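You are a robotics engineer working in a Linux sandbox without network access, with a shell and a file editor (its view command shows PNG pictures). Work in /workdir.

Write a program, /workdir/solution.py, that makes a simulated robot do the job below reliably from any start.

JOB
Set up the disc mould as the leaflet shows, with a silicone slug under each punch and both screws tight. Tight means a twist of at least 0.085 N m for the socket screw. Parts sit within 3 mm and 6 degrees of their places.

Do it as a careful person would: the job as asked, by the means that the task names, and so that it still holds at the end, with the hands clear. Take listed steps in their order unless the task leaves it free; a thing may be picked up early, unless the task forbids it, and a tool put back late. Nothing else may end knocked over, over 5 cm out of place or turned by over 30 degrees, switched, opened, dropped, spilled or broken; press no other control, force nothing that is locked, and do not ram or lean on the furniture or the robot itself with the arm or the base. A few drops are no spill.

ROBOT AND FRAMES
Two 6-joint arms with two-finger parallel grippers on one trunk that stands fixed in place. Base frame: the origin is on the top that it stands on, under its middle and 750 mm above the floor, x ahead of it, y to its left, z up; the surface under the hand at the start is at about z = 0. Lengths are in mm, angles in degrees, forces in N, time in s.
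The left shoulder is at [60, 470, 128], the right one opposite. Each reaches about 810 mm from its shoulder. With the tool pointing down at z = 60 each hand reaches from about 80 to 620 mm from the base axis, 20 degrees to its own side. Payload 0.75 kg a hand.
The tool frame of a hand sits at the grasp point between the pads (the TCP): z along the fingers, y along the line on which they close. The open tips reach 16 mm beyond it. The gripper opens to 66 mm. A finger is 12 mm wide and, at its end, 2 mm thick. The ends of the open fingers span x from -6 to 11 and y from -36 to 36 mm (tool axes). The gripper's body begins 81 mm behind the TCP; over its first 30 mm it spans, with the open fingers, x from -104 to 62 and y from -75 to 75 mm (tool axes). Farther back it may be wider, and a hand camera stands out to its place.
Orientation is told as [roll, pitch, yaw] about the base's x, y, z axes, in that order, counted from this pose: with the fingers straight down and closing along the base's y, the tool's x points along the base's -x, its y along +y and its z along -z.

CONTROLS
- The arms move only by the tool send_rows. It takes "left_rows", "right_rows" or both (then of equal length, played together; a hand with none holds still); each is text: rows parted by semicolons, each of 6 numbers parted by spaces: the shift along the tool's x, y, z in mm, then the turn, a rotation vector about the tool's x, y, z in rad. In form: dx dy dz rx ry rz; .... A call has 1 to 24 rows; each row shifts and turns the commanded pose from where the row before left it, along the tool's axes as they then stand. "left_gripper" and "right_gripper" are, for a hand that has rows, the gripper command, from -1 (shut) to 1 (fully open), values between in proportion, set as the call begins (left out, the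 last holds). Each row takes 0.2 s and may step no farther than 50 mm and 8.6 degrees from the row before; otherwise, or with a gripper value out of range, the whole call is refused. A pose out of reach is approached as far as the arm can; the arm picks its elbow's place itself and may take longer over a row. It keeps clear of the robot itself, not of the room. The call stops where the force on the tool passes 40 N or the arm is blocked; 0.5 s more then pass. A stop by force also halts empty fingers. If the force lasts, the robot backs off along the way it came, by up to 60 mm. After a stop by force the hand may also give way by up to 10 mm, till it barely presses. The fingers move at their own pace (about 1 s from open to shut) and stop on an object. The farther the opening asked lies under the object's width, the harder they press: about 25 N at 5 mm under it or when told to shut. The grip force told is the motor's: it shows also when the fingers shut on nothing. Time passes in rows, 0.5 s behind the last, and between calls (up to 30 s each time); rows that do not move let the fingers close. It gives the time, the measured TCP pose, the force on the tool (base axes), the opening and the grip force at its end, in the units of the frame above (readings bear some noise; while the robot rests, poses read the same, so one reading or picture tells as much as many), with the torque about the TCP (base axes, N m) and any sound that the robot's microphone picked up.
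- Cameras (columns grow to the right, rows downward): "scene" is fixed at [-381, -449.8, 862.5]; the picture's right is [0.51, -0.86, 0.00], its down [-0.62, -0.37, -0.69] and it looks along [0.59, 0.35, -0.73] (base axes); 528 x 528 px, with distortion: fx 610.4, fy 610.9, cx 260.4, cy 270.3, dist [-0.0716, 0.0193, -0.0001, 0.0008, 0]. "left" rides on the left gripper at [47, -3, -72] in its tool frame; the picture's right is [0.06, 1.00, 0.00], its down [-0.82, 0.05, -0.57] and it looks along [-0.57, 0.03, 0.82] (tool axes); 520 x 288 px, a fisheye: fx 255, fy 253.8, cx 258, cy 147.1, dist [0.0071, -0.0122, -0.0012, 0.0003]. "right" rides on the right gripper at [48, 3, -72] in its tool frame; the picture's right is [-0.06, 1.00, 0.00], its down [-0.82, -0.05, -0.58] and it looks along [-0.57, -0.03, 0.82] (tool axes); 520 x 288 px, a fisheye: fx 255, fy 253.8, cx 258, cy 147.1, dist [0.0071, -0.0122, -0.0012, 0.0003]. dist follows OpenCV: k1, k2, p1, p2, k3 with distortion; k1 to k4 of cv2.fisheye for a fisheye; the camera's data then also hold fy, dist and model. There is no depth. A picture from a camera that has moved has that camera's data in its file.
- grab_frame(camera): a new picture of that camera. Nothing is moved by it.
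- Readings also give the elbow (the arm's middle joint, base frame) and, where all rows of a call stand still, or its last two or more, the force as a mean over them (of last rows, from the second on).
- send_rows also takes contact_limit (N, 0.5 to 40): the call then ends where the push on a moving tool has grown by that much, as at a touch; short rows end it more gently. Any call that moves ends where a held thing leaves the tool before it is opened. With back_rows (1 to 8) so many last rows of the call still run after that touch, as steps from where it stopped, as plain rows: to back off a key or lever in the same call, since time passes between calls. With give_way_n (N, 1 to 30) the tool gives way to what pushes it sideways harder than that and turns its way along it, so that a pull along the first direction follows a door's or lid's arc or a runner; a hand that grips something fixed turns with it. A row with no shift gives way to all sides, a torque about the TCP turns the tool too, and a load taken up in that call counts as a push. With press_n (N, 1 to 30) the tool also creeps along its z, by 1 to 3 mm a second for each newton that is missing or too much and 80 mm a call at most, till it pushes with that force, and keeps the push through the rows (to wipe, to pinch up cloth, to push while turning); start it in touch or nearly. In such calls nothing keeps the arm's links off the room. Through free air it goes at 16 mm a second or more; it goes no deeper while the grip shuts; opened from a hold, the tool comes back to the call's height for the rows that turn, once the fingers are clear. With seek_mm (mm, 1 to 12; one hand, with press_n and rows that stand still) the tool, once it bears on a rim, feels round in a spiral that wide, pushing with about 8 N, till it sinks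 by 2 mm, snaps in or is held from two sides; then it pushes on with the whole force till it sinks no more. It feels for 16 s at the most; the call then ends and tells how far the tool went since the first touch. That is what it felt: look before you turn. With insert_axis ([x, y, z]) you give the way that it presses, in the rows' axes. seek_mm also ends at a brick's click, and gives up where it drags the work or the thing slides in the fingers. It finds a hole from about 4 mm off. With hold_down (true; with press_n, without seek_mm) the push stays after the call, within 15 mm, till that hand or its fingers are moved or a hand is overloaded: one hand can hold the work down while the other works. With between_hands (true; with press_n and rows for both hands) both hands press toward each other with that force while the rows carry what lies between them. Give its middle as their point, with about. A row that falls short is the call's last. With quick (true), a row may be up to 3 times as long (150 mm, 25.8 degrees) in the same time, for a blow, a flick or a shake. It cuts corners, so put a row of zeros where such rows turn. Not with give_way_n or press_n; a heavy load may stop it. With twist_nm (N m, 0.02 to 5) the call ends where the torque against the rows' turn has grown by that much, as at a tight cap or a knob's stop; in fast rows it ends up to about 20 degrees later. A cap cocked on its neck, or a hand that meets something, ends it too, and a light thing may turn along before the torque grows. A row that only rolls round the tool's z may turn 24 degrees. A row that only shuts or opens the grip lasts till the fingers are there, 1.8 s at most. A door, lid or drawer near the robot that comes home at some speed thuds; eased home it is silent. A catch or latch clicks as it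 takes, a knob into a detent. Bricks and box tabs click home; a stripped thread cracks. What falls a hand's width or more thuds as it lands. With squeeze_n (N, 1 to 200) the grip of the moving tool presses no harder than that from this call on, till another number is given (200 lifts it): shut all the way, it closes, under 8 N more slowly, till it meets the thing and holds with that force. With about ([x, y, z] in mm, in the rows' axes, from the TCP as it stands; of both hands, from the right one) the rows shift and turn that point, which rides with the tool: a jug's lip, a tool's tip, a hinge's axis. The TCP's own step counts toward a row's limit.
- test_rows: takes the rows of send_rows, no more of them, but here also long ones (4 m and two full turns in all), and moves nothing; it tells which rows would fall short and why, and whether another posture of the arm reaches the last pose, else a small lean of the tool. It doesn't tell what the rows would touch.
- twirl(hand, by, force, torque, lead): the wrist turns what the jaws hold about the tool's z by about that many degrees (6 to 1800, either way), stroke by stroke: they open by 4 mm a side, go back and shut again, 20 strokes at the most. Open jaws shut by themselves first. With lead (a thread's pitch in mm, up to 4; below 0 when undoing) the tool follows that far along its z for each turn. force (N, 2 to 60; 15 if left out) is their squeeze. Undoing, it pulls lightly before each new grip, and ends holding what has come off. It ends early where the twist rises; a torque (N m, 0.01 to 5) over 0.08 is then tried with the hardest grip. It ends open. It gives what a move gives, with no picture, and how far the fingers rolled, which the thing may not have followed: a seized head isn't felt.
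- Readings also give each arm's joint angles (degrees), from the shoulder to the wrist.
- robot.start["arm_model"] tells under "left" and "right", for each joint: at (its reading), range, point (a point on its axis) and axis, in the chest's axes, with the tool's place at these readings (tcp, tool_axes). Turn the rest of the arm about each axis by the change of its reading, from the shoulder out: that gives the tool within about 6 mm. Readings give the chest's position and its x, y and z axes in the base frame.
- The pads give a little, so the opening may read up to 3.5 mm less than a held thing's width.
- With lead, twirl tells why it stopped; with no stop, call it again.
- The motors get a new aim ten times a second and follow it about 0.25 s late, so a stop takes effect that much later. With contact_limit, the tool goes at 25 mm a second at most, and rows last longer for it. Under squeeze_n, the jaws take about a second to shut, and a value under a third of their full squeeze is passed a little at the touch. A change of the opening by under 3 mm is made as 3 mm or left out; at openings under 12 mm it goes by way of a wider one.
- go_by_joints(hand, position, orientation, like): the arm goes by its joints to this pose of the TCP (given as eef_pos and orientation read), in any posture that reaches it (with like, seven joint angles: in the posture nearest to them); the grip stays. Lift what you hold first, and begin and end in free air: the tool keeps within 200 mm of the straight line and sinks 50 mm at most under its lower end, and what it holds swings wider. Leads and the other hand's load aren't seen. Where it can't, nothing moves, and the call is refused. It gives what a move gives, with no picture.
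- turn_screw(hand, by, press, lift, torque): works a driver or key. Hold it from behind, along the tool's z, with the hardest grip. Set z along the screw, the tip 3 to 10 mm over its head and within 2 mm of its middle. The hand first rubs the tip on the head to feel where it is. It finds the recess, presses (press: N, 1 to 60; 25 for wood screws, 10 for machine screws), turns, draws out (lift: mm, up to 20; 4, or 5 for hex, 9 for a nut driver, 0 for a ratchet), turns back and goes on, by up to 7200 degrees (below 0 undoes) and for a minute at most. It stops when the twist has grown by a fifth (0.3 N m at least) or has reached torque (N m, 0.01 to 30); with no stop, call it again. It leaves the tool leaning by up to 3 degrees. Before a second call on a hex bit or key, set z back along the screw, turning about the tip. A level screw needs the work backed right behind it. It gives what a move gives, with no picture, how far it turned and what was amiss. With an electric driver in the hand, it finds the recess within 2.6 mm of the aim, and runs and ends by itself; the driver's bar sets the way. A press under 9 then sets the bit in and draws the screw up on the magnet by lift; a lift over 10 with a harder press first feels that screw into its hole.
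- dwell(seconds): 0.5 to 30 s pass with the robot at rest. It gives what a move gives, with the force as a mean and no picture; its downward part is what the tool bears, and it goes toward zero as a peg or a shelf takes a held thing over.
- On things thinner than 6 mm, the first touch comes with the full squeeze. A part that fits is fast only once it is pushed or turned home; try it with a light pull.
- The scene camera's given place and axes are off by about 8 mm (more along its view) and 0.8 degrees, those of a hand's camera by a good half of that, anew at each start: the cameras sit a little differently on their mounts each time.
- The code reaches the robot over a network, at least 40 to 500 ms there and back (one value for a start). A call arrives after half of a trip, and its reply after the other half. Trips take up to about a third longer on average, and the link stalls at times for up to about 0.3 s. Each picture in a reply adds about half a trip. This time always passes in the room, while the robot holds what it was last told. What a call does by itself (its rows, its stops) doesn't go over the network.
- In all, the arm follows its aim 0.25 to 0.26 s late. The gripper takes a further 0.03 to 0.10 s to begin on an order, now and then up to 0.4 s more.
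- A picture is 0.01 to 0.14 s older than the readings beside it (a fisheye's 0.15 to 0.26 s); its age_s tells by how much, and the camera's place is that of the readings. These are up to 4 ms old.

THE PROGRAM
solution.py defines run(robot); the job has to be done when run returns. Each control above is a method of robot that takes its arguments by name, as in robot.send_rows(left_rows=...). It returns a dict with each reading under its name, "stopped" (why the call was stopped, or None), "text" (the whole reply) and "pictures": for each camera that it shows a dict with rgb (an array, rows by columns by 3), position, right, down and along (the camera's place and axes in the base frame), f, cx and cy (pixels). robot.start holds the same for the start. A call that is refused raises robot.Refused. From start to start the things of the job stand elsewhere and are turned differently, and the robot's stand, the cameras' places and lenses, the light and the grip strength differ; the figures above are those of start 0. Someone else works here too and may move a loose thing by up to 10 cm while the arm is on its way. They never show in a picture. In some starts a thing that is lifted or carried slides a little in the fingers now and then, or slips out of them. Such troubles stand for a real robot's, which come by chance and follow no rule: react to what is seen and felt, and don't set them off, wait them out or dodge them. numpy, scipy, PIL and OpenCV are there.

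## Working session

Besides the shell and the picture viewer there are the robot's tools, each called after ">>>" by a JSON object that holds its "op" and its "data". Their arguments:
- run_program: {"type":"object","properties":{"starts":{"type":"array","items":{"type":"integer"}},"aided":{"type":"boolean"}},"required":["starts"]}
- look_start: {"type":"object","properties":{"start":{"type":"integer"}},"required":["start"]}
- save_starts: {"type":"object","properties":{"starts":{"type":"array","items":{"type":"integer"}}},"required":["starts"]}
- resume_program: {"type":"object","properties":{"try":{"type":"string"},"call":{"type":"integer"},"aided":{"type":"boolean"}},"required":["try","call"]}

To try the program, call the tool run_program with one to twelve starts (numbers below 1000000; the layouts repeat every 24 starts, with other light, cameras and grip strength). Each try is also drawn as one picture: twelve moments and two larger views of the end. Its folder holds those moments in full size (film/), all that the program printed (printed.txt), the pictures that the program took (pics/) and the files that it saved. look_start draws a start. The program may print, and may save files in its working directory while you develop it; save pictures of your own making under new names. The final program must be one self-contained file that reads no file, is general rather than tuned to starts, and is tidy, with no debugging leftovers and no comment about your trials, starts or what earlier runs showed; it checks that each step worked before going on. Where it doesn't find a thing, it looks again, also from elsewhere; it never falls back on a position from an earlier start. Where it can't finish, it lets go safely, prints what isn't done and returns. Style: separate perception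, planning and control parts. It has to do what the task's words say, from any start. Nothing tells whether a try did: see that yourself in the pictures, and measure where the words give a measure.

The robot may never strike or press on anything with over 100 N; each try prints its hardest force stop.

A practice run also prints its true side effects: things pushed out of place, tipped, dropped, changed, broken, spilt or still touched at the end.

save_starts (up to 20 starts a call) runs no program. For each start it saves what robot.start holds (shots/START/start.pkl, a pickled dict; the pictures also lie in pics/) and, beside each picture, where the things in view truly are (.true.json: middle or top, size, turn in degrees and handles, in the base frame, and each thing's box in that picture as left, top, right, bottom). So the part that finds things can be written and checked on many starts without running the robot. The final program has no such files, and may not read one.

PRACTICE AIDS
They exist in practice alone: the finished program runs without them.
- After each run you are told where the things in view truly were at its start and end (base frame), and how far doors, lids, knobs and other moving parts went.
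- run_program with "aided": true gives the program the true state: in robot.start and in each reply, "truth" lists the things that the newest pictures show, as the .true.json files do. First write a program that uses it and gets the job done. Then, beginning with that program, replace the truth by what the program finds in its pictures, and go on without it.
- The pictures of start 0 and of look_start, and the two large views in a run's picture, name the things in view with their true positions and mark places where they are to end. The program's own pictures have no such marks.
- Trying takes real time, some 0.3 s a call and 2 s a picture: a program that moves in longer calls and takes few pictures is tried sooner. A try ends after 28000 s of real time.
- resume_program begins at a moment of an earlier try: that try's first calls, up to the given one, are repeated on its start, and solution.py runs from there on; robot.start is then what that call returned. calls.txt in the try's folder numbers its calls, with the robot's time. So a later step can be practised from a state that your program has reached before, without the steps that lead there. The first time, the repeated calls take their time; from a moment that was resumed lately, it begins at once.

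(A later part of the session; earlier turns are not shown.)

>>> {"op": "run_program", "data": {"starts": [99,101,102,103,104,105,106,107], "aided": true}}

```text
start 99: the program ran to its end; ended at 1380 s after 659 calls; force stops 0; side effects: none; picture: runs/047_start99/film.png
truly, at the start (base frame, mm): mould bolster middle [152.0, -58.0, 14.0], turned -79.0 degrees; cavity insert middle [29.0, 114.0, 20.0], turned -80.0 degrees; silicone slug middle [193.0, -191.0, 6.0], turned -109.0 degrees; brass punch middle [22.0, -127.0, 14.0], turned -117.0 degrees; cavity insert middle [4.0, 195.0, 20.0], turned -90.0 degrees; silicone slug middle [167.0, -276.0, 6.0], turned -101.0 degrees; brass punch middle [142.0, -230.0, 14.0], turned -95.0 degrees; cavity insert middle [34.0, 284.0, 20.0], turned -109.0 degrees; silicone slug middle [276.0, -374.0, 6.0], turned -81.0 degrees; brass punch middle [116.0, -322.0, 14.0], turned -86.0 degrees; retainer plate middle [128.0, 193.0, 6.0], turned -105.0 degrees; press plate middle [272.0, 227.0, 6.0], turned -119.0 degrees; guide pillar middle [263.0, -197.0, 44.0], turned -98.0 degrees; guide pillar middle [257.0, -247.0, 44.0], turned -98.0 degrees; stem thermometer middle [249.0, -305.0, 28.0], turned -98.0 degrees; socket screw middle [275.0, -108.0, 26.0], turned -98.0 degrees
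truly, at the end (base frame, mm): 
PREFLIP the press plate is not where it is held out 4:DROP 4:no grasp suits retainer 4:no grasp suits retainer 4:no grasp suits retainer 4:no grasp suits retainer 4:no grasp suits retainer 4:no grasp suits retainer 4:no grasp suits retainer 4:no grasp suits retainer 4:no grasp suits retainer 4:no grasp suits retainer 4:DROP 4:no grasp suits retainer 4:no grasp suits retainer END

start 101: the program ran to its end; ended at 1442 s after 870 calls; force stops 0; side effects: none; picture: runs/047_start101/film.png
truly, at the start (base frame, mm): mould bolster middle [213.0, -67.0, 14.0], turned -90.0 degrees; cavity insert middle [22.0, 91.0, 20.0], turned -124.0 degrees; silicone slug middle [145.0, -238.0, 6.0], turned -62.0 degrees; brass punch middle [103.0, -121.0, 14.0], turned -52.0 degrees; cavity insert middle [-11.0, 182.0, 20.0], turned -65.0 degrees; silicone slug middle [221.0, -193.0, 6.0], turned -94.0 degrees; brass punch middle [134.0, -293.0, 14.0], turned -110.0 degrees; cavity insert middle [52.0, 248.0, 20.0], turned -63.0 degrees; silicone slug middle [243.0, -278.0, 6.0], turned -123.0 degrees; brass punch middle [82.0, -339.0, 14.0], turned -85.0 degrees; retainer plate middle [160.0, 132.0, 6.0], turned -77.0 degrees; press plate middle [295.0, 213.0, 6.0], turned -67.0 degrees; guide pillar middle [295.0, -250.0, 44.0], turned -88.0 degrees; guide pillar middle [297.0, -300.0, 44.0], turned -88.0 degrees; stem thermometer middle [299.0, -358.0, 28.0], turned -88.0 degrees; socket screw middle [292.0, -160.0, 26.0], turned -88.0 degrees
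truly, at the end (base frame, mm): mould bolster middle [213.0, -67.0, 14.0], turned -90.0 degrees; cavity insert middle [213.0, -18.0, 30.0], turned -140.0 degrees; cavity insert middle [213.0, -55.0, 30.0], turned -50.0 degrees; retainer plate middle [213.0, -54.0, 34.0], turned -90.0 degrees; press plate middle [213.0, -54.0, 74.0], turned 90.0 degrees; guide pillar middle [226.0, 13.0, 50.0], turned -73.0 degrees; guide pillar middle [200.0, -123.0, 50.0], turned -45.0 degrees; stem thermometer middle [299.0, -358.0, 28.0], turned -88.0 degrees; socket screw middle [292.0, -160.0, 26.0], turned -88.0 degrees; socket screw middle [294.0, -202.0, 26.0], turned -88.0 degrees; pin holder middle [296.0, -260.0, 13.0], turned -88.0 degrees; leaflet middle [500.0, -109.0, 133.0], turned -80.0 degrees; stock carton middle [547.0, 411.0, 50.0], turned -93.0 degrees; key rest middle [4.0, -189.0, 8.0], turned -103.0 degrees; hex key middle [9.0, -170.0, 19.0], turned -103.0 degrees
PREFLIP the retainer plate is not where it is held out 19:DROP 19:no grasp suits press 19:DROP 19:no grasp suits press

start 102: the program ran to its end; ended at 2785 s after 1708 calls; force stops 0; side effects: none; picture: runs/047_start102/film.png
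truly, at the start (base frame, mm): mould bolster middle [151.0, -43.0, 14.0], turned -76.0 degrees; cavity insert middle [30.0, 108.0, 20.0], turned -91.0 degrees; silicone slug middle [338.0, -136.0, 6.0], turned -58.0 degrees; brass punch middle [59.0, -122.0, 14.0], turned -88.0 degrees; cavity insert middle [6.0, 183.0, 20.0], turned -85.0 degrees; silicone slug middle [144.0, -320.0, 6.0], turned -81.0 degrees; brass punch middle [35.0, -184.0, 14.0], turned -62.0 degrees; cavity insert middle [51.0, 257.0, 20.0], turned -87.0 degrees; silicone slug middle [98.0, -313.0, 6.0], turned -109.0 degrees; brass punch middle [249.0, -287.0, 14.0], turned -67.0 degrees; retainer plate middle [158.0, 181.0, 6.0], turned -71.0 degrees; press plate middle [287.0, 124.0, 6.0], turned -100.0 degrees; guide pillar middle [330.0, -286.0, 44.0], turned -91.0 degrees; guide pillar middle [329.0, -336.0, 44.0], turned -91.0 degrees; stem thermometer middle [327.0, -394.0, 28.0], turned -91.0 degrees; socket screw middle [332.0, -196.0, 26.0], turned -91.0 degrees
truly, at the end (base frame, mm): mould bolster middle [151.0, -43.0, 14.0], turned -76.0 degrees; cavity insert middle [140.0, 4.0, 30.0], turned -91.0 degrees; brass punch middle [140.0, 4.0, 54.0], turned -103.0 degrees; cavity insert middle [156.0, -66.0, 30.0], turned -65.0 degrees; brass punch middle [148.0, -31.0, 54.0], turned -49.0 degrees; cavity insert middle [148.0, -31.0, 30.0], turned -71.0 degrees; brass punch middle [156.0, -66.0, 54.0], turned -85.0 degrees; retainer plate middle [148.0, -31.0, 34.0], turned 104.0 degrees; press plate middle [99.0, -79.0, 25.0], turned 104.0 degrees; guide pillar middle [145.0, 38.0, 50.0], turned -77.0 degrees; guide pillar middle [151.0, -100.0, 50.0], turned -74.0 degrees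; stem thermometer middle [327.0, -394.0, 28.0], turned -91.0 degrees; socket screw middle [332.0, -196.0, 26.0], turned -91.0 degrees; socket screw middle [331.0, -238.0, 26.0], turned -91.0 degrees; pin holder middle [330.0, -296.0, 13.0], turned -91.0 degrees; key rest middle [29.0, -312.0, 8.0], turned -72.0 degrees
PREFLIP the press plate is not where it is held out 4:DROP 4:fingers do not get to reta 4:fingers do not get to reta 4:fingers do not get to reta 4:fingers do not get to reta 4:DROP 19:DROP 19:no grasp suits press 19:no grasp suits press 19:no grasp suits press 19:no grasp suits press 19:press is upside down 19:DROP 19:no grasp suits press 19:no press is in sight 19:press is not home 19:no press is in sight 19:press is not home 19:no press is in sight 19:press is not home END

start 103: the program ran to its end; ended at 1504 s after 1026 calls; force stops 0; side effects: none; picture: runs/047_start103/film.png
truly, at the start (base frame, mm): mould bolster middle [140.0, -82.0, 14.0], turned -120.0 degrees; cavity insert middle [14.0, 95.0, 20.0], turned -124.0 degrees; silicone slug middle [254.0, -186.0, 6.0], turned -66.0 degrees; brass punch middle [248.0, -231.0, 14.0], turned -86.0 degrees; cavity insert middle [46.0, 185.0, 20.0], turned -81.0 degrees; silicone slug middle [152.0, -228.0, 6.0], turned -79.0 degrees; brass punch middle [109.0, -250.0, 14.0], turned -119.0 degrees; cavity insert middle [38.0, 246.0, 20.0], turned -102.0 degrees; silicone slug middle [150.0, -272.0, 6.0], turned -85.0 degrees; brass punch middle [113.0, -343.0, 14.0], turned -99.0 degrees; retainer plate middle [130.0, 151.0, 6.0], turned -104.0 degrees; press plate middle [233.0, 231.0, 6.0], turned -99.0 degrees; guide pillar middle [312.0, -306.0, 44.0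], turned -88.0 degrees; guide pillar middle [314.0, -356.0, 44.0], turned -88.0 degrees; stem thermometer middle [316.0, -414.0, 28.0], turned -88.0 degrees; socket screw middle [308.0, -216.0, 26.0], turned -88.0 degrees
truly, at the end (base frame, mm): mould bolster middle [140.0, -82.0, 14.0], turned -120.0 degrees; cavity insert middle [164.0, -40.0, 30.0], turned -154.0 degrees; cavity insert middle [128.0, -103.0, 30.0], turned -65.0 degrees; cavity insert middle [146.0, -71.0, 30.0], turned -103.0 degrees; retainer plate middle [146.0, -72.0, 34.0], turned 60.0 degrees; press plate middle [147.0, -71.0, 74.0], turned 60.0 degrees; guide pillar middle [191.0, -19.0, 50.0], turned -103.0 degrees; guide pillar middle [101.0, -124.0, 50.0], turned -74.0 degrees; stem thermometer middle [316.0, -414.0, 28.0], turned -88.0 degrees; socket screw middle [308.0, -216.0, 26.0], turned -88.0 degrees; socket screw middle [310.0, -258.0, 26.0], turned -88.0 degrees; pin holder middle [312.0, -316.0, 13.0], turned -88.0 degrees; key rest middle [43.0, -282.0, 8.0], turned -80.0 degrees; hex key middle [39.0, -262.0, 19.0], turned -80.0 degrees; leaflet middle [442.0, 72.0, 133.0], turned -80.0 degrees
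PREFLIP the press plate is not where it is held out 4:DROP 4:no grasp suits retainer 4:DROP 4:no grasp suits retainer 19:press is not where it was 19:DROP 19:press is upside down 19:DROP 19:no grasp suits press

start 104: the program ran to its end; ended at 3509 s after 1579 calls; force stops 0; side effects: none; picture: runs/047_start104/film.png
truly, at the start (base frame, mm): mould bolster middle [166.0, 29.0, 14.0], turned -88.0 degrees; cavity insert middle [72.0, 83.0, 20.0], turned -127.0 degrees; silicone slug middle [159.0, -158.0, 6.0], turned -95.0 degrees; brass punch middle [117.0, -122.0, 14.0], turned -71.0 degrees; cavity insert middle [67.0, 200.0, 20.0], turned -122.0 degrees; silicone slug middle [141.0, -219.0, 6.0], turned -97.0 degrees; brass punch middle [196.0, -113.0, 14.0], turned -75.0 degrees; cavity insert middle [59.0, 322.0, 20.0], turned -52.0 degrees; silicone slug middle [95.0, -170.0, 6.0], turned -93.0 degrees; brass punch middle [99.0, -269.0, 14.0], turned -71.0 degrees; retainer plate middle [135.0, 280.0, 6.0], turned -94.0 degrees; press plate middle [252.0, 267.0, 6.0], turned -92.0 degrees; guide pillar middle [297.0, -271.0, 44.0], turned -91.0 degrees; guide pillar middle [296.0, -321.0, 44.0], turned -91.0 degrees; stem thermometer middle [295.0, -379.0, 28.0], turned -91.0 degrees; socket screw middle [298.0, -181.0, 26.0], turned -91.0 degrees
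truly, at the end (base frame, mm): mould bolster middle [166.0, 29.0, 14.0], turned -88.0 degrees; cavity insert middle [165.0, 40.0, 30.0], turned -112.0 degrees; silicone slug middle [159.0, -158.0, 6.0], turned -95.0 degrees; brass punch middle [117.0, -122.0, 14.0], turned -71.0 degrees; cavity insert middle [166.0, 4.0, 30.0], turned -109.0 degrees; silicone slug middle [141.0, -219.0, 6.0], turned -97.0 degrees; brass punch middle [198.0, -113.0, 14.0], turned -75.0 degrees; cavity insert middle [163.0, 76.0, 30.0], turned -31.0 degrees; silicone slug middle [95.0, -170.0, 6.0], turned -93.0 degrees; brass punch middle [99.0, -269.0, 14.0], turned -71.0 degrees; retainer plate middle [206.0, -157.0, 24.0], turned 104.0 degrees; press plate middle [252.0, 267.0, 6.0], turned -92.0 degrees; guide pillar middle [297.0, -271.0, 44.0], turned -91.0 degrees; guide pillar middle [296.0, -321.0, 44.0], turned -91.0 degrees; stem thermometer middle [295.0, -379.0, 28.0], turned -91.0 degrees; socket screw middle [298.0, -181.0, 26.0], turned -91.0 degrees
flipped 4:retainer is not where it w 4:no retainer is in sight 4:retainer is not home 4:no retainer is in sight 4:retainer is not home 4:no retainer is in sight 4:retainer is not home 4:retainer is not where it w 4:no retainer is in sight 4:retainer is not home 4:no retainer is in sight 4:retainer is not home 4:retainer is not where it w 4:no retainer is in sight 4:retainer is not home END

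start 105: the program ran to its end; ended at 2837 s after 1311 calls; force stops 0; side effects: none; picture: runs/047_start105/film.png
truly, at the start (base frame, mm): mould bolster middle [165.0, -73.0, 14.0], turned -124.0 degrees; cavity insert middle [67.0, 128.0, 20.0], turned -96.0 degrees; silicone slug middle [301.0, -155.0, 6.0], turned -110.0 degrees; brass punch middle [151.0, -212.0, 14.0], turned -89.0 degrees; cavity insert middle [-4.0, 205.0, 20.0], turned -111.0 degrees; silicone slug middle [134.0, -317.0, 6.0], turned -121.0 degrees; brass punch middle [43.0, -307.0, 14.0], turned -78.0 degrees; cavity insert middle [49.0, 290.0, 20.0], turned -100.0 degrees; silicone slug middle [200.0, -240.0, 6.0], turned -98.0 degrees; brass punch middle [122.0, -262.0, 14.0], turned -101.0 degrees; retainer plate middle [151.0, 209.0, 6.0], turned -107.0 degrees; press plate middle [259.0, 199.0, 6.0], turned -102.0 degrees; guide pillar middle [279.0, -335.0, 44.0], turned -87.0 degrees; guide pillar middle [282.0, -385.0, 44.0], turned -87.0 degrees; stem thermometer middle [285.0, -443.0, 28.0], turned -87.0 degrees; socket screw middle [274.0, -245.0, 26.0], turned -87.0 degrees
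truly, at the end (base frame, mm): mould bolster middle [165.0, -73.0, 14.0], turned -124.0 degrees; cavity insert middle [172.0, -63.0, 30.0], turned -100.0 degrees; silicone slug middle [336.0, -138.0, 6.0], turned -110.0 degrees; brass punch middle [162.0, -207.0, 11.0], turned -69.0 degrees; cavity insert middle [152.0, -93.0, 30.0], turned -85.0 degrees; silicone slug middle [134.0, -317.0, 6.0], turned -121.0 degrees; brass punch middle [43.0, -307.0, 14.0], turned -78.0 degrees; cavity insert middle [192.0, -33.0, 30.0], turned -107.0 degrees; silicone slug middle [200.0, -240.0, 6.0], turned -98.0 degrees; brass punch middle [122.0, -262.0, 14.0], turned -101.0 degrees; retainer plate middle [250.0, -165.0, 6.0], turned 29.0 degrees; press plate middle [259.0, 199.0, 6.0], turned -102.0 degrees; guide pillar middle [279.0, -335.0, 44.0], turned -87.0 degrees; guide pillar middle [282.0, -385.0, 44.0], turned -87.0 degrees; stem thermometer middle [285.0, -443.0, 28.0], turned -87.0 degrees; socket screw middle [274.0, -245.0, 26.0], turned -87.0 degrees
flipped 4:retainer is not where it w 4:no retainer is in sight 4:retainer is not home 4:no retainer is in sight 4:retainer is not home 4:no retainer is in sight 4:retainer is not home 4:no retainer is in sight 4:retainer is not home 4:no retainer is in sight 4:retainer is not home 4:no grasp suits retainer 4:no grasp suits retainer 4:no grasp suits retainer 4:no grasp suits retainer END

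start 106: the program ran to its end; ended at 751 s after 649 calls; force stops 0; side effects: none; picture: runs/047_start106/film.png
truly, at the start (base frame, mm): mould bolster middle [165.0, -27.0, 14.0], turned -94.0 degrees; cavity insert middle [83.0, 37.0, 20.0], turned -94.0 degrees; silicone slug middle [108.0, -243.0, 6.0], turned -56.0 degrees; brass punch middle [77.0, -150.0, 14.0], turned -115.0 degrees; cavity insert middle [78.0, 195.0, 20.0], turned -130.0 degrees; silicone slug middle [214.0, -180.0, 6.0], turned -64.0 degrees; brass punch middle [162.0, -187.0, 14.0], turned -100.0 degrees; cavity insert middle [20.0, 269.0, 20.0], turned -74.0 degrees; silicone slug middle [195.0, -268.0, 6.0], turned -64.0 degrees; brass punch middle [1.0, -274.0, 14.0], turned -73.0 degrees; retainer plate middle [151.0, 174.0, 6.0], turned -85.0 degrees; press plate middle [271.0, 194.0, 6.0], turned -88.0 degrees; guide pillar middle [282.0, -322.0, 44.0], turned -88.0 degrees; guide pillar middle [284.0, -372.0, 44.0], turned -88.0 degrees; stem thermometer middle [286.0, -430.0, 28.0], turned -88.0 degrees; socket screw middle [279.0, -232.0, 26.0], turned -88.0 degrees
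truly, at the end (base frame, mm): mould bolster middle [165.0, -27.0, 14.0], turned -94.0 degrees; cavity insert middle [168.0, 21.0, 30.0], turned -54.0 degrees; silicone slug middle [108.0, -243.0, 6.0], turned -56.0 degrees; brass punch middle [77.0, -150.0, 14.0], turned -115.0 degrees; cavity insert middle [165.0, -15.0, 30.0], turned -120.0 degrees; silicone slug middle [214.0, -180.0, 6.0], turned -64.0 degrees; brass punch middle [162.0, -187.0, 14.0], turned -100.0 degrees; cavity insert middle [164.0, -51.0, 30.0], turned -48.0 degrees; silicone slug middle [195.0, -268.0, 6.0], turned -64.0 degrees; brass punch middle [1.0, -274.0, 14.0], turned -73.0 degrees; retainer plate middle [115.0, -11.0, 21.0], turned -94.0 degrees; press plate middle [256.0, 160.0, 6.0], turned -60.0 degrees; guide pillar middle [282.0, -322.0, 44.0], turned -88.0 degrees; guide pillar middle [284.0, -372.0, 44.0], turned -88.0 degrees; stem thermometer middle [286.0, -430.0, 28.0], turned -88.0 degrees; socket screw middle [279.0, -232.0, 26.0], turned -88.0 degrees
PREFLIP the press plate is not where it is held out 4:DROP 4:fingers do not get to reta 4:fingers do not get to reta 4:fingers do not get to reta 4:fingers do not get to reta 4:fingers do not get to reta 4:fingers do not get to reta 4:fingers do not get to reta 4:fingers do not get to reta 4:fingers do not get to reta 4:fingers do not get to reta 4:fingers do not get to reta 4:fingers do not get to reta 4:fingers do not get to reta 4:fingers do not get to reta END

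start 107: the program ran to its end; ended at 1504 s after 966 calls; force stops 0; side effects: none; picture: runs/047_start107/film.png
truly, at the start (base frame, mm): mould bolster middle [202.0, -65.0, 14.0], turned -92.0 degrees; cavity insert middle [47.0, 83.0, 20.0], turned -129.0 degrees; silicone slug middle [120.0, -201.0, 6.0], turned -53.0 degrees; brass punch middle [106.0, -148.0, 14.0], turned -97.0 degrees; cavity insert middle [86.0, 200.0, 20.0], turned -91.0 degrees; silicone slug middle [197.0, -199.0, 6.0], turned -88.0 degrees; brass punch middle [-1.0, -187.0, 14.0], turned -95.0 degrees; cavity insert middle [32.0, 212.0, 20.0], turned -72.0 degrees; silicone slug middle [159.0, -374.0, 6.0], turned -64.0 degrees; brass punch middle [241.0, -280.0, 14.0], turned -84.0 degrees; retainer plate middle [149.0, 133.0, 6.0], turned -94.0 degrees; press plate middle [277.0, 134.0, 6.0], turned -116.0 degrees; guide pillar middle [310.0, -247.0, 44.0], turned -80.0 degrees; guide pillar middle [318.0, -296.0, 44.0], turned -80.0 degrees; stem thermometer middle [328.0, -354.0, 28.0], turned -80.0 degrees; socket screw middle [295.0, -158.0, 26.0], turned -80.0 degrees
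truly, at the end (base frame, mm): mould bolster middle [199.0, -67.0, 14.0], turned -90.0 degrees; cavity insert middle [199.0, -91.0, 30.0], turned -60.0 degrees; cavity insert middle [199.0, -55.0, 30.0], turned -122.0 degrees; cavity insert middle [200.0, -19.0, 30.0], turned -57.0 degrees; retainer plate middle [199.0, -55.0, 34.0], turned -91.0 degrees; press plate middle [200.0, -55.0, 74.0], turned -92.0 degrees; guide pillar middle [214.0, 13.0, 50.0], turned -63.0 degrees; guide pillar middle [185.0, -123.0, 50.0], turned -34.0 degrees; stem thermometer middle [328.0, -354.0, 28.0], turned -80.0 degrees; socket screw middle [295.0, -158.0, 26.0], turned -80.0 degrees; socket screw middle [302.0, -200.0, 26.0], turned -80.0 degrees; pin holder middle [312.0, -257.0, 13.0], turned -80.0 degrees; hex key middle [33.0, -308.0, 19.0], turned -117.0 degrees; key rest middle [24.0, -326.0, 8.0], turned -117.0 degrees; stock carton middle [547.0, 411.0, 50.0], turned -93.0 degrees; leaflet middle [497.0, -111.0, 133.0], turned -89.0 degrees
PREFLIP the press plate is not where it is held out 1:insert is not where it was 4:DROP 4:no grasp suits retainer 4:DROP 4:retainer is not where it w 19:DROP 19:no grasp suits press
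```

```bash
cd /workdir; for s in 99 101 102 103 104 105 106 107; do echo "== $s"; grep -n -E "handover|offered|taker|face|PREFLIP" runs/047_start$s/notes.txt | cut -c1-220 | head -16; done
```

```text
== 99
22:  95  handover left [280.   0. 330.] 65 36 [-32.74   0.    18.57]
23: 102   offered 0.56 0.95 [-0.04  1.36 -1.64 -1.14  1.85  0.76]
24: 106 PREFLIP the press plate is not where it is held out
99: 247   face 110 76
181: 550   face 76 45
192: 575   face 108 75
== 101
22:  96  handover left [280.   0. 330.] 65 36 [-33.66   0.    18.57]
23: 103   offered 0.68 1.00 [-2.13 -1.65 -0.18 -0.33 -0.62  0.94]
24: 105   offered 0.64 0.98 [-1.04 -0.   -0.28  0.08 -0.22  0.03]
25: 110 PREFLIP the retainer plate is not where it is held out
105: 259   face 107 76
362: 641   face 49 28
381: 708   face 51 29
400: 782   face 69 35
411: 809   face 48 27
== 102
22:  97  handover left [280.   0. 330.] 65 36 [-32.74   0.    18.57]
23: 104   offered 0.62 0.92 [-2.75  0.53 -2.81 -0.72 -0.17  0.26]
24: 108 PREFLIP the press plate is not where it is held out
102: 249   face 115 82
138: 387   face 102 56
150: 427   face 145 93
161: 453   face 111 78
416: 844   face 49 28
456: 994   face 28 49
459: 996  handover right [280.   0. 330.] 65 36 [-31.2    0.    18.57]
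460:1003   offered 0.78 1.00 [ 0.23 -0.95 -0.87 -0.34  0.12 -0.14]
461:1005   offered 0.78 1.00 [-0.67 -0.18  0.54  0.2   0.04 -0.01]
462:1010   taker 1.1270936010943542 [ 0.08 -0.92 -0.39  0.6  -0.18  0.42]
465:1016   face 48 26
476:1044   face 49 28
== 103
25:  95  handover left [280.   0. 330.] 65 36 [-32.42   0.    18.57]
26: 102   offered 0.61 0.86 [ 3.72  0.7  -0.64  1.02 -0.39  0.31]
27: 106 PREFLIP the press plate is not where it is held out
109: 251   face 105 72
128: 320   face 74 40
139: 347   face 103 71
158: 412   face 71 42
169: 438   face 101 68
425: 812   face 45 25
437: 853   face 24 43
440: 855  handover left [280.   0. 370.] 80 36 [-33.05   0.    18.57]
441: 862   offered 0.86 0.92 [ 0.12 -0.58 -1.44  0.1   0.08 -0.01]
442: 864   offered 0.85 0.86 [-0.11  0.27  0.19  0.11 -0.02 -0.03]
443: 869   taker 0.7048908762031996 [ 0.3   0.53 -0.25 -0.18  0.06 -0.01]
446: 875   face 56 32
457: 906   face 45 24
== 104
21:  98  handover left [280.   0. 330.] 65 36 [-34.67   0.    18.57]
22: 105   offered 0.66 0.92 [-2.1  -0.16 -2.01 -0.5   0.18 -0.01]
23: 107   offered 0.65 0.93 [-0.22  0.37  0.29  0.47  0.03 -0.07]
24: 111   taker 0.8266082986588216 [-0.54  0.59 -0.08  0.06 -0.24 -0.34]
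== 105
26:  97  handover left [280.   0. 330.] 65 36 [-33.4    0.    18.57]
27: 104   offered 0.67 1.00 [-1.56  0.87 -1.43 -0.45 -0.03 -0.35]
28: 106   offered 0.67 1.00 [-0.04  0.51  0.41  0.18 -0.1   0.04]
29: 111   taker 1.3318457190555844 [ 0.67  1.07 -0.49  0.2   0.11 -0.16]
== 106
21:  94  handover left [280.   0. 330.] 65 36 [-31.58   0.    18.57]
22: 101   offered 0.59 0.93 [ 5.31 -1.4  -1.44  0.71 -0.91  0.68]
23: 105 PREFLIP the press plate is not where it is held out
103: 249   face 107 75
== 107
22:  98  handover left [280.   0. 330.] 65 36 [-31.94   0.    18.57]
23: 105   offered 0.55 0.92 [ 1.04  2.17 -1.37 -1.46  1.87 -0.46]
24: 109 PREFLIP the press plate is not where it is held out
145: 312   face 110 78
164: 381   face 109 77
176: 420   face 121 72
194: 472   face 111 78
424: 838   face 47 27
443: 912   face 49 29
```

```bash
cd /workdir; cat src/26_bench.py
```

```text
# ======================================================================================================
# Perception: what lies where
# ======================================================================================================

HELD_SPREAD = spread((0.7, 0.3, 0.5), (0.8, 2.0, 1))
SLID_SPREAD = spread((3.0, 0.5, 4.0), (2, 8, 3))
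SLIDES = [step_pose((x, 0, z, 0, np.radians(pivot), 0))
          for x in (-4, 0, 4) for z in (-3, 0, 3, 7) for pivot in (-10, 0, 10)]


@dataclass(eq=False)
class Holder(Thing):
    """The mould or the rack, with what stands in it. Members are in its frame, and the first is its own body."""
    members: list

    @property
    def whole(self):
        return Stack(tuple(self.members))


@dataclass(eq=False)
class Held(Thing):
    """A thing in the tool's frame. Fits start from its anchor, so that their errors do not add up."""
    width: float

    def __post_init__(self):
        self.anchor = self.as_grasped = self.pose


def upright(matrix, level=None):
    return flat_pose(*matrix[:2, 3], yaw_of(matrix), matrix[2, 3] if level is None else level)


def within(picture, camera, thing):
    """The share of a thing's top that lies in the picture, and not too far off."""
    points = carry(inv(camera) @ thing.pose, thing.shape.face())
    return np.mean(picture.shows(picture.project(points)) & (norm(points, axis=1) < 420))


def shows_ring_in_bore(picture, camera_insert, radius, height):
    """How clearly a picture shows a ring that lies down in an insert's bore, from 0 to 1."""
    eye, (points, tangents) = inv(camera_insert)[:3, 3], ring(0, 0, height, radius, 48)
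    at_mouth = points + (eye - points) * (INSERT.height - height) / (eye[2] - height)
    seen = picture.shows(picture.project(carry(camera_insert, points)))
    seen &= norm(at_mouth[:, :2], axis=1) < INSERT.bore - 1
    if seen.sum() < 8:
        return 0.0
    pixels, normals = pixels_and_normals(picture, camera_insert, points[seen], tangents[seen])
    offsets, strength = picture.edges_across(pixels, normals, 3)
    return (strength * np.exp(-0.5 * offsets ** 2)).max(1).mean()


class Bench:
    """The things on the bench, as the pictures have shown them."""

    def __init__(self, calibration):
        self.calibration = calibration
        self.mould = self.rack = self.leaflet = None
        self.keys = []
        self.slots = [Thing(shape, pose((x, 0, z))) for shape, x, z in RACK_SLOTS]
        self.racked = [Thing(RACK, pose()), *self.slots]
        self.loose = []
        self.mirages = []
        self.searched = defaultdict(list)
        self.missed_at = None

    def things(self, without=None):
        """Everything that is known, in the base frame."""
        joined = [Thing(member.shape, holder.pose @ member.pose) for holder in (self.mould, self.rack) if holder
                  for member in holder.members if without not in (holder, member)]
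        return joined + [thing for thing in (*self.loose, self.leaflet) if thing and thing is not without]

    def blockers(self, camera, without=None):
        return [thing.seen_from(camera) for thing in (*self.things(without), *MAST)]

    def pose_of(self, part):
        return at_rest(part.shape, self.rack.pose @ part.pose if part in self.racked else part.pose)

    def spares(self, shape):
        return [part for part in self.loose + (self.racked if self.rack else []) if part.shape is shape]

    def forget(self, part):
        for known in (self.racked, self.loose):
            if part in known:
                known.remove(part)

    def lose(self, part):
        """Forgets a part, which is to be looked for near its last place."""
        self.missed_at = Thing(part.shape, self.pose_of(part)).middle
        self.forget(part)

    def refute(self, part):
        """Forgets a part that a close look has not borne out. What is refuted twice is not believed again."""
        self.mirages.append(Thing(part.shape, self.pose_of(part)))
        self.lose(part)

    def is_mirage(self, thing):
        return sum(old.shape is thing.shape and old.fallen == thing.fallen and norm(old.middle - thing.middle) < 10
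                   for old in self.mirages) > 1

    def fits_of(self, thing, pictures):
        """For each picture that should show a thing, its fit there."""
        pairs = []
        for picture in pictures:
            camera = self.calibration.camera(picture)
            if within(picture, camera, thing) > 0.4:
                blockers = self.blockers(camera, thing)
                fit = fit_resting(picture, camera, thing, spread((4, 4, 2), (0.6, 0.6, 2)), star(4, 3),
                                  COARSE[1:], blockers, thing.whole if isinstance(thing, Holder) else None)
                if not looks_like(picture, thing.shape, fit.pose, blockers):
                    fit.score = min(fit.score, 0.3)
                pairs += [(picture, fit)] * bool(fit.seen > 0.3)
        return pairs

    def candidates(self, shape, pictures, least_support=0.04):
        """Unknown things of one shape that stand on the mat, those that most pictures agree on first."""
        found, others = [], [*self.things(), *MAST]
        for picture in pictures:
            camera = self.calibration.camera(picture)
            for fit in find_loose(picture, camera, shape, others):
                seen = on_bench(shape, camera @ fit.pose)
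                found += ([Holder(RACK, seen @ flat_pose(0, 0, half), self.racked) for half in (0, 180)]
                          if shape is RACK else [Thing(shape, seen)])
        distinct = [a for k, a in enumerate(found) if not self.is_mirage(a)
                    and not any(norm(pose_gap(a.pose, b.pose) * (1, 1, 1, 9, 9, 9)) < 5 for b in found[:k])]
        support = {thing: sum(fit.seen ** 2 * (fit.score - 0.5) for _, fit in self.fits_of(thing, pictures))
                   for thing in distinct}
        ranked = []
        for thing in sorted(distinct, key=lambda thing: -support[thing]):
            apart = max(18, shape.height / 2)
            if support[thing] > least_support and all(norm(thing.middle - other.middle) > apart for other in ranked):
                ranked.append(thing)
        note('cands', shape.name, [(t.middle[:2].round().tolist(), round(tilt_of(t.pose)), round(yaw_of(t.pose)), round(float(support[t]), 2)) for t in ranked])  #DEV
        return ranked

    def learn_from(self, thing, pictures):
        """Calibrates the arms on a flat thing."""
        for picture, fit in self.fits_of(thing, pictures):
            if fit.score > (0.6 if thing is self.rack else 0.75) and fit.seen > 0.45:
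                self.calibration.add(picture, fit, thing)

    def find_mould(self, pictures):
        """Finds the bolster with arms that are not calibrated yet, and takes a first calibration from it."""
        sightings = [(picture, fit) for picture in pictures
                     for fit in find_loose(picture, self.calibration.camera(picture), BOLSTER, list(MAST), rough=True)]
        sightings.sort(key=lambda pair: -pair[1].seen * (pair[1].score - 0.65))
        mould, chosen = None, {}
        for picture, fit in sightings:
            seen = upright(self.calibration.camera(picture) @ fit.pose, 0.0)
            note('bolster', picture.side, '%.2f %.2f' % (fit.score, fit.seen), seen[:2, 3], round(yaw_of(seen)))  #DEV
            mould = mould or Holder(BOLSTER, seen, [Thing(BOLSTER, pose())])
            if abs(wrap(yaw_of(seen) - yaw_of(mould.pose))) < 15 and norm(seen[:3, 3] - mould.place) < 70:
                chosen.setdefault(picture.side, (picture, fit))
        if len(chosen) < len(self.calibration.arms):
            return False
        self.mould = mould
        for picture, fit in chosen.values():
            self.calibration.add(picture, fit, mould)
        return True

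    def find_mould_again(self, pictures):
        """Finds the mould, with all that is in it, by its uppermost plate."""
        plate = [member for member in self.mould.members if isinstance(member.shape, Block)][-1]
        best = (0.08, None)
        for picture in pictures:
            camera = self.calibration.camera(picture)
            for guess in Overhead(picture, camera, plate.place[2] + plate.shape.height, 2.5).matches(plate.shape, 2):
                for half in (0, 180):
                    mould = inv(camera) @ guess @ flat_pose(0, 0, half) @ inv(plate.pose)
                    fit = fit_shape(picture, self.mould.whole, mould, spread((4, 4, 2), (0.6, 0.6, 3)), COARSE[1:])
                    best = max(best, (fit.seen * (fit.score - 0.6), camera @ fit.pose), key=first_of)
        if best[1] is not None:
            self.mould.pose = upright(best[1], 0.0)
        return best[1] is not None

    def find_leaflet(self, pictures):
        self.leaflet = None
        rims = [paper_rim(picture, self.calibration.camera(picture), self.things()) for picture in pictures]
        self.leaflet = fit_leaflet(np.vstack(rims))

    def find_rack(self, pictures):
        """Looks for the rack, unless the pictures bear out its known place or do not show that."""
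        if self.rack is None or max((fit.score for _, fit in self.fits_of(self.rack, pictures)), default=1) < 0.55:
            self.rack = None
            self.rack = next(iter(self.candidates(RACK, pictures)), None)

    def find_in_rack(self, shape, pictures):
        """Looks into the rack's slots for this shape that are thought to be empty."""
        self.find_rack(pictures)
        for slot in self.slots:
            if self.rack and slot.shape is shape and slot not in self.racked:
                self.racked.append(slot)
                part = Thing(shape, self.pose_of(slot))
                seen = [self.see_spare(picture, slot) is not None for picture in pictures
                        if within(picture, self.calibration.camera(picture), part) > 0.9]
                if self.is_mirage(part) or sum(seen) <= len(seen) / 2:
                    self.racked.remove(slot)

    def find_spares(self, shape, count, pictures, **options):
        """Makes up the known parts of a shape to this count, as far as the pictures show more."""
        missing = count - len(self.spares(shape))
        if missing > 0:
            self.loose += self.candidates(shape, pictures, **options)[:missing]

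    def views(self, pictures, more=(), without=None):
        """Pictures as views of the base frame, in which the known things and some more are blockers."""
        cameras, more = [self.calibration.camera(picture) for picture in pictures], [*more, *ARM_FEET.values()]
        return [View(picture, camera, self.blockers(camera, without) + [thing.seen_from(camera) for thing in more])
                for picture, camera in zip(pictures, cameras)]

    def suspects(self, shape, pictures):
        """Places at which a part of this shape may have come to rest, those that were searched least often first."""
        views = self.views(pictures, self.keys)
        middle = np.mean([view.camera[:3, 3] for view in views], axis=0)
        found = [find_pillar(views, middle, 330)] if shape is PILLAR else []
        places = [thing.middle for thing in found + self.candidates(shape, pictures, 0.2) if thing]
        places += Search(views, shape, [*self.things(), *MAST, *self.keys, *ARM_FEET.values()]).places(
            np.maximum(middle[:2] - 330, BENCH_LOW), np.minimum(middle[:2] + 330, BENCH_HIGH), 8)
        note('suspects', shape.name, np.round(places).tolist())  #DEV
        return sorted(places, key=lambda place: sum(norm((place - old)[:2]) < 45 for old in self.searched[shape]))

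    def find_near(self, shape, place, pictures):
        """Looks for an unknown part of this shape, in any pose, in close pictures of a place."""
        self.searched[shape].append(place)
        if len(pictures) < 2:
            return
        keys = self.keys if shape is SCREW else []
        views = self.views(pictures, keys)
        part = find_pillar(views, place, 130) if shape is PILLAR else None
        if part is None or self.is_mirage(part):
            part = find_astray(views, shape, place, [*self.things(), *MAST, *keys])
        note('near', shape.name, place.round(), len(pictures), part and (part.middle, round(tilt_of(part.pose))))  #DEV
        if part and not self.is_mirage(part):
            self.loose.append(part)

    def find_key(self, pictures):
        self.keys = [Thing(KEY_ROOM, stand.pose) for stand in self.candidates(KEY_STAND, pictures)[:1]]

    def see_holder(self, picture, holder, blockers=(), guess=None):
        """The pose at which a picture shows the mould or the rack; None if it is not near its place.

        Its known place follows if it has been pushed.
        """
        camera = self.calibration.camera(picture)
        guess = inv(camera) @ (holder.pose if guess is None else guess)
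        fit = fit_around(picture, holder.whole, guess, spread((2, 2, 2.5), (0.35, 0.35, 0.5)),
                         [pose(UP * z) for z in (0, -3, 3)], COARSE[2:], blockers)
        if fit.score < 0.6 and fit.seen > 0.12:
            fit = fit_around(picture, holder.whole, guess, spread((5, 5, 2.5), (0.35, 0.35, 2.5)),
                             star(7), COARSE, blockers)
        note('  group %s %.2f %.2f' % (holder.shape.name, fit.score, fit.seen), step_of(inv(guess) @ fit.pose) * DEG)  #DEV
        if fit.score < 0.55 or fit.seen < (0.05 if fit.score > 0.7 else 0.12):
            return None
        seen = camera @ fit.pose
        if norm(pose_gap(seen, holder.pose) * (1, 1, 0, 0, 0, 80)) > 2.5:
            holder.pose = upright(seen, 0.0)
        return seen

    def see_bolster(self, picture, mould):
        """Refines the mould's pose by the bolster's edges alone, since what lies on it has play."""
        camera = self.calibration.camera(picture)
        guess = inv(camera) @ mould
        others = [Thing(member.shape, guess @ member.pose) for member in self.mould.members[1:]]
        fit = fit_shape(picture, BOLSTER, guess, spread(1.5, (0.3, 0.3, 1)), FINE[1:], others)
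        note('  bolster %.2f %d' % (fit.score, fit.points), step_of(inv(guess) @ fit.pose) * DEG)  #DEV
        return camera @ fit.pose if fit.score > 0.55 else mould

    def see_member(self, picture, mould, member, blockers=(), rise=0.0, tilt=0.05):
        """The fit, in the mould's frame, of a part in it. It may stand higher by up to rise, and tilt so much."""
        camera_mould = inv(self.calibration.camera(picture)) @ mould
        others = [*blockers, *(Thing(m.shape, camera_mould @ m.pose) for m in self.mould.members if m is not member)]
        aside = max(0.4, 0.3 * tilt)
        covariance = spread((aside, aside, 0.2 + rise / 3), (tilt, tilt, 0.5))
        axes = ring(0, 0, 0, np.radians(1.8 * tilt), 5)[0] if tilt > 1 else ()
        leans = [pose()] + [pose(rotation=turn(axis)) for axis in axes]
        offsets = [pose(UP * z) @ lean for z in np.arange(0, rise + 1, 3) for lean in leans]
        fit = fit_around(picture, member.shape, camera_mould @ member.pose, covariance, offsets, FINE[1:], others)
        if rise and not has_its_colour(picture, member.shape, fit.pose, others):
            fit.score = min(fit.score, 0.3)
        fit.pose = inv(camera_mould) @ fit.pose
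        return fit

    def see_cocked(self, sightings, member, rise):
        """The pose, in the mould's frame, of a part that may sit high or cocked; None unless the pictures agree on one.

        Sightings are pictures with the mould's pose in each.
        """
        cameras = [inv(mould) @ self.calibration.camera(picture) for picture, mould in sightings]
        views = [View(picture, camera, [other.seen_from(camera) for other in self.mould.members])
                 for (picture, _), camera in zip(sightings, cameras)]
        guesses = [self.see_member(picture, mould, member, rise=rise, tilt=5.0) for picture, mould in sightings]
        fits = [fit_views(views, member.shape, guess.pose, spread(1.5, 4)) for guess in guesses if guess.score > 0.65]
        note('  cocked', [(round(float(f.score), 2), round(float(f.seen), 2), (pose_gap(f.pose, member.pose) * DEG).round(1).tolist()) for f in guesses + fits])  #DEV
        best = max(fits, key=lambda fit: fit.score, default=Fit(member.pose))
        return best.pose if best.score > (0.68 if member.shape is SLUG else 0.52) and best.seen > 0.4 else None

    def see_play(self, picture, plate):
        """The pose, in the mould's frame, of the plate on top of it; None unless it and the bolster are seen."""
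        guess = inv(self.calibration.camera(picture)) @ self.mould.pose @ plate.pose
        top = fit_around(picture, replace(plate.shape, aloft=True), guess, spread((3, 3, 2.5), (0.2, 0.2, 1)),
                         star(3.5), COARSE[2:])
        under = top.pose @ inv(plate.pose)
        blockers = [Thing(member.shape, under @ member.pose) for member in (plate, *self.mould.members[1:])]
        base = fit_around(picture, BOLSTER, under, spread((3, 3, 0.3), (0.05, 0.05, 1)), star(3), FINE, blockers)
        note('  play %.2f %.2f %.2f %d' % (top.score, top.seen, base.score, base.points), pose_gap(inv(base.pose) @ top.pose, plate.pose) * DEG, true_play())  #DEV
        return inv(base.pose) @ top.pose if min(top.score, base.score) > 0.7 and base.points > 20 else None

    def see_slug(self, picture, mould, slug):
        """Above zero if a picture shows a slug's top down in its insert, below zero if it shows the bare bottom."""
        insert = min((m for m in self.mould.members if m.shape is INSERT), key=lambda m: norm(m.place - slug.place))
        camera_insert = inv(self.calibration.camera(picture)) @ mould @ self.see_member(picture, mould, insert).pose
        eye = inv(camera_insert)[:3, 3] - UP * INSERT.height
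        if norm(eye[:2]) > 0.5 * eye[2]:
            return 0.0
        return (shows_ring_in_bore(picture, camera_insert, SLUG_TOP_RADIUS, BORE_BOTTOM + SLUG_THICKNESS)
                - shows_ring_in_bore(picture, camera_insert, INSERT.bore, BORE_BOTTOM))

    def see_mould_with(self, picture, member):
        """The mould's pose in a picture, whether this part is in it or not; None if it is not near its place."""
        filled = self.see_holder(picture, Holder(BOLSTER, self.mould.pose, self.mould.members + [member]))
        return self.see_holder(picture, self.mould) if filled is None else filled

    def judge(self, picture, mould, member, expected):
        """1 if a picture shows a part at home in the mould, -1 if it shows that it is not, and else 0."""
        if member.shape is SLUG:
            evidence = self.see_slug(picture, mould, member)
            note('  judge slug %.2f' % evidence)  #DEV
            return int(evidence > 0.1) - int(evidence < -0.15)
        fit = self.see_member(picture, mould, member, rise=5.0, tilt=2.0 if member.shape is THERMOMETER else 0.5)
        off = abs(fit.pose[2, 3] - member.place[2])
        note('  judge %.2f %.2f' % (fit.score, fit.seen), pose_gap(fit.pose, member.pose) * DEG)  #DEV
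        if fit.seen < 0.25:
            return 0
        return int(fit.score > (0.55 if expected else 0.68) and off < 3) - int(fit.score < 0.52 or off > 4)

    def see_spare(self, picture, part, guess=None):
        """Where a picture shows a part that is still to be set in; None if it is not near its place or the guess."""
        camera, reach = self.calibration.camera(picture), 6.0 if guess is None else 2.0
        if guess is None and part in self.racked:
            rack = self.see_holder(picture, self.rack)
            if rack is not None:
                guess, reach = at_rest(part.shape, rack @ part.pose), 2.0
        thing = Thing(part.shape, self.pose_of(part) if guess is None else guess)
        if thing.shape is PILLAR and thing.middle[2] < 1.5 * PILLAR.radius:
            return follow_pillar(self.views([picture], without=part), thing)
        blockers, flat = self.blockers(camera, part), isinstance(part.shape, Block)
        fit = fit_resting(picture, camera, thing, spread((reach, reach, 2 if flat else 0.3), (0.3, 0.3, 3)),
                          star(reach), COARSE if reach > 3 else FINE, blockers)
        note('  spare %s %.2f %.2f' % (part.shape.name, fit.score, fit.seen), pose_gap(camera @ fit.pose, thing.pose) * DEG)  #DEV
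        coloured = any(test(picture, part.shape, fit.pose, blockers) for test in (has_its_colour, is_not_mat))
        return at_rest(part.shape, camera @ fit.pose) if fit.score > 0.5 and coloured else None

    def see_offered(self, picture, plate):
        """Where a picture shows a plate that the other hand holds out; None if it is not near its place."""
        camera = self.calibration.camera(picture)
        fit = fit_around(picture, plate.shape, inv(camera) @ plate.pose, spread(7, 2), star(8), COARSE)
        note('  offered %.2f %.2f' % (fit.score, fit.seen), step_of(inv(plate.pose) @ camera @ fit.pose) * DEG)  #DEV
        return camera @ fit.pose if fit.score > 0.65 and fit.seen > 0.3 else None

    def is_overturned(self, picture, held):
        """Whether a held plate shows its holes mirrored."""
        guess = inv(self.calibration.mount(picture.side)) @ held.pose
        plain, mirrored = (fit_shape(picture, shape, guess, spread(1, 0.5)).support
                           for shape in (held.shape, held.shape.mirrored()))
        note('  face %.0f %.0f' % (plain, mirrored))  #DEV
        return mirrored > plain + 6

    def see_held(self, picture, held):
        """Updates a held part's pose in the tool's frame. Returns the fit's score.

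        A part slides out of the fingers far more readily than into them, so it takes less to believe that, or that
        it has not slid after all. A pose that matches well only by hiding most of its edges counts for less.
        """
        mount = self.calibration.mount(picture.side)
        guess, pinch = inv(mount) @ held.anchor, inv(held.anchor) @ pose(PINCH)

        def merit(slid):
            outward = step_of(inv(guess @ pinch) @ slid.pose @ pinch)[2] > 2.2
            likely = outward or norm(pose_gap(mount @ slid.pose, held.as_grasped)[:3]) < 1.5
            shown = min(1.25 * slid.points / max(fit.points, 1), 1)
            return slid.score * shown - (0.35 if not likely else 0.2 if held.shape is SLUG else 0.08)

        fit = fit_shape(picture, held.shape, guess, spread_in(pinch, HELD_SPREAD), FINE[1:])
        slid = max((fit_shape(picture, held.shape, guess, spread_in(pinch, SLID_SPREAD),
                              start=guess @ pinch @ slide @ inv(pinch)) for slide in SLIDES), key=merit)
        note('  held %.2f %.2f' % (fit.score, fit.seen), step_of(inv(pinch) @ inv(guess) @ fit.pose @ pinch) * DEG, 'slid %.2f' % slid.score, step_of(inv(pinch) @ inv(guess) @ slid.pose @ pinch) * DEG, picture.opening, 'ADOPT' * int(merit(slid) > fit.score))  #DEV
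        if merit(slid) > fit.score:
            fit, held.anchor = slid, mount @ slid.pose
        held.pose = mount @ fit.pose
        return fit.score
```

```bash
cd /workdir; sed -n 21,60p runs/047_start104/notes.txt | cut -c1-200; echo; grep -n "^.*== set in the retainer" runs/047_start104/notes.txt | head -2
```

```text
  98  handover left [280.   0. 330.] 65 36 [-34.67   0.    18.57]
 105   offered 0.66 0.92 [-2.1  -0.16 -2.01 -0.5   0.18 -0.01]
 107   offered 0.65 0.93 [-0.22  0.37  0.29  0.47  0.03 -0.07]
 111   taker 0.8266082986588216 [-0.54  0.59 -0.08  0.06 -0.24 -0.34]
 116  put down [ 200. -160.    0.] 0 36
 119      sunk 23.9 lag 0.0 23.7
 124  take insert left 0 270 24.5 42.5 look [ 65.81 200.39   0.  ] 0
 128   spare insert 0.74 1.00 [-0.31 -0.8   0.02 -0.22 -0.04 -0.  ]
 130   spare insert 0.72 1.00 [-0.1  -0.08  0.12 -0.19  0.01 -0.  ]
 134   shut 24.2 33.0 [0.41 0.5  0.65]
 136   held 0.64 0.77 [-0.04  0.01 -0.05 -0.09 -0.71 -0.  ] slid 0.64 [-0.03  0.02 -0.07 -0.11 -0.73 -0.  ] 24.2 
 139   held 0.67 0.77 [-0.05 -0.16  0.12 -0.19 -0.8   0.02] slid 0.66 [-0.06 -0.17  0.14 -0.2  -0.8   0.05] 24.2 
 139   group bolster 0.89 0.31 [ 0.28  0.16  0.02 -0.01 -0.02  0.01]
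 139   target 0.89 0.31 [ 0.01  0.   -0.  ]
 141   held 0.71 0.77 [-0.02 -0.06  0.14  0.18 -0.76  0.01] slid 0.71 [-0.05 -0.06  0.2   0.21 -0.75  0.02] 24.2 
 141   group bolster 0.90 0.32 [ 0.19  0.04  0.29 -0.05  0.01 -0.02]
 141   target 0.90 0.32 [ 0. -0.  0.]
 141   peck (0, 0) [ 0.65 -0.64  7.39 -0.07  0.33 -0.05]
 142      gap 7.4 miss 0.8 down 3.0 lag -inf [ 0.75 -1.03  5.69] 3.0
 143      gap 5.7 miss 0.5 down 3.0 lag 0.3 [0.35 0.17 3.01] 1.7
 144      gap 3.0 miss 0.8 down 0.0 lag -2.0 [0.29 0.68 1.03] -0.3
 145      gap 1.0 miss 0.9 down 0.0 lag -2.9 [0.2  0.49 0.03] 0.0
 146      gap 0.0 miss 0.5 down 1.7 lag -1.7 [-0.03 -0.81 -0.49] 2.3
 147      gap -0.5 miss 0.9 down 1.7 lag -0.9 [-0.31 -0.05 -1.38] 1.2
 148      gap -1.4 miss 0.4 down 1.7 lag -0.6 [-0.53  0.02 -2.77] 2.8
 157      sunk 1.9 lag 3.9 12.4
 157   sunk to 9.9
 161   group bolster 0.84 0.54 [ 0.25  0.48 -0.18  0.49 -0.25 -0.04]
 161   judge 0.77 0.54 [ 0.05 -0.14 -0.65 -0.03  0.18 -0.  ]
 161 == set in the insert at (-12.0, 0.0) 
 161  take insert left 0 270 24.5 42.5 look [70.88 83.56  0.  ] 0
 165   spare insert 0.75 1.00 [ 0.08 -0.75  0.03 -0.24 -0.01 -0.  ]
 167   spare insert 0.70 1.00 [ 0.15  0.08  0.07 -0.21  0.06 -0.  ]
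 174   shut 24.0 33.1 [ 0.34 -1.09  0.89]
 176   held 0.57 0.77 [ 0.38 -0.01  0.05  0.28 -0.27 -0.  ] slid 0.57 [ 0.41 -0.03  0.04  0.58 -0.2  -0.02] 24.0 
 179   held 0.70 0.78 [ 0.4  -0.02  0.02  0.29 -0.21 -0.  ] slid 0.70 [ 0.42 -0.02 -0.01  0.31 -0.22 -0.01] 24.0 
 179   group bolster 0.90 0.33 [ 0.31  0.18  0.05  0.1  -0.08 -0.05]
 179   target 0.91 0.35 [0.05 0.   0.05]
 181   held 0.74 0.78 [ 0.43 -0.04 -0.02  0.21 -0.19 -0.01] slid 0.74 [ 0.46 -0.04 -0.07  0.26 -0.22 -0.03] 24.0 
 181   group bolster 0.90 0.37 [ 0.11  0.08 -0.08  0.24 -0.09 -0.01]

97: 239 == set in the retainer plate at (-12.0, 0.0) 
101: 243 == set in the retainer plate at (-12.0, 0.0) recover
```

```bash
cd /workdir; cat tmp/ml.py; cat dev/devlib.py
```

```text
# usage: ml.py RUN:a-b[,RUN:a-b] [cols] [zoom] : montage of logged pictures
import sys,pickle,cv2,numpy as np
cols=int(sys.argv[2]) if len(sys.argv)>2 else 3; zoom=len(sys.argv)>3
ims=[]
for spec in sys.argv[1].split(','):
    run,r=spec.split(':');a,b=map(int,r.split('-'))
    d=pickle.load(open('/workdir/runs/%s/log.pkl'%run,'rb'))
    for e in d['log']:
        if e['kind']=='pic' and a<=e['n']<=b:
            im=cv2.cvtColor(np.asarray(e['pic']['rgb'],np.uint8),cv2.COLOR_RGB2BGR)
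            if zoom: im=cv2.resize((255*(im[60:170,205:315]/255.)**0.6).astype(np.uint8),None,fx=3,fy=3,interpolation=cv2.INTER_CUBIC)
            cv2.putText(im,'%s %d'%(run[-3:],e['n']),(5,18),0,0.6,(0,255,255),2);ims.append(im)
while len(ims)%cols: ims.append(0*ims[0])
cv2.imwrite('/workdir/tmp/v.png',np.vstack([np.hstack(ims[k:k+cols]) for k in range(0,len(ims),cols)]));print(len(ims))


# ---- dev only ----
import pickle
np.set_printoptions(precision=2,suppress=True,linewidth=200)
LOG=[];TXT=[]
def note(*a): TXT.append('%4d '%(LOG[-1]['n'] if LOG else 0)+' '.join(str(x) for x in a))
class Spy:
    def __init__(s,robot): s._r=robot;s.start=robot.start;s.Refused=robot.Refused;s.last=robot.start;s.n=0;s.tag=''
    def __getattr__(s,name):
        f=getattr(s._r,name)
        def g(**k):
            r=f(**k);s.n+=1
            if name=='grab_frame': LOG.append(dict(kind='pic',n=s.n,tag=s.tag,h=k['camera'],r=s.last,pic=r['pictures'][k['camera']],truth=r.get('truth')))
            else:
                rr={a:b for a,b in r.items() if a!='pictures'};LOG.append(dict(kind=name,n=s.n,k=k,r=rr,tag=s.tag))
                if name!='test_rows': s.last=rr
            return r
        return g
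def dump(robot,**extra):
    pickle.dump(dict(log=LOG,start=robot.start,**extra),open('log.pkl','wb'));open('notes.txt','w').write('\n'.join(TXT)+'\n')
def tpose(t): return flat_pose(t['centre'][0],t['centre'][1],t['yaw'],t['foot_top_z'][0])
def nominal_mount(start,h):
    p=start['pictures'][h];return inv(read_pose(start,h))@pose(p['position'],Rotation.from_matrix(np.c_[p['right'],p['down'],p['along']]).as_matrix())
DEG=np.array([1,1,1,57.3,57.3,57.3])
NAMES={'cavity insert':INSERT,'retainer plate':RETAINER,'press plate':PRESS_PLATE,'brass punch':PUNCH,'silicone slug':SLUG,'socket screw':SCREW,'guide pillar':PILLAR,'stem thermometer':THERMOMETER,'mould bolster':BOLSTER}
def true_of(seat,bench):
    T=next((e['truth'] for e in LOG[::-1] if e['kind']=='pic'),None) or [];p=carry(bench.mould.pose,(*seat.place,0))
    return [(t['foot_top_z'],t['tilt'],t['yaw']) for t in T if NAMES.get(t['name']) is seat.shape and norm(t['centre'][:2]-p[:2])<17]
def _fixed():
    d={k:v for k,v in globals().items() if isinstance(v,(Round,Block))}
    d.update({'seat%d'%k:m for k,m in enumerate(SEATS)});return d
CLASSES=lambda:{k:v for k,v in globals().items() if isinstance(v,type) and v.__module__==__name__}
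def save_state(F,robot,name):
    ids={id(v):k for k,v in {**_fixed(),**CLASSES()}.items()};ids[id(robot)]='robot'
    class P(pickle.Pickler):
        def persistent_id(s,o): return ids.get(id(o))
    with open(name,'wb') as f:P(f).dump(F)
def load_state(robot,name):
    d={**_fixed(),**CLASSES(),'robot':robot}
    class U(pickle.Unpickler):
        def persistent_load(s,k): return d[k]
    return U(open(name,'rb')).load()
def true_play():
    T={t['name']:t for t in next((e['truth'] for e in LOG[::-1] if e['kind']=='pic'),None) or []}
    if 'mould bolster' in T and 'press plate' in T: return carry(inv(tpose(T['mould bolster'])),T['press plate']['centre'])[:2]+(12,0)
```

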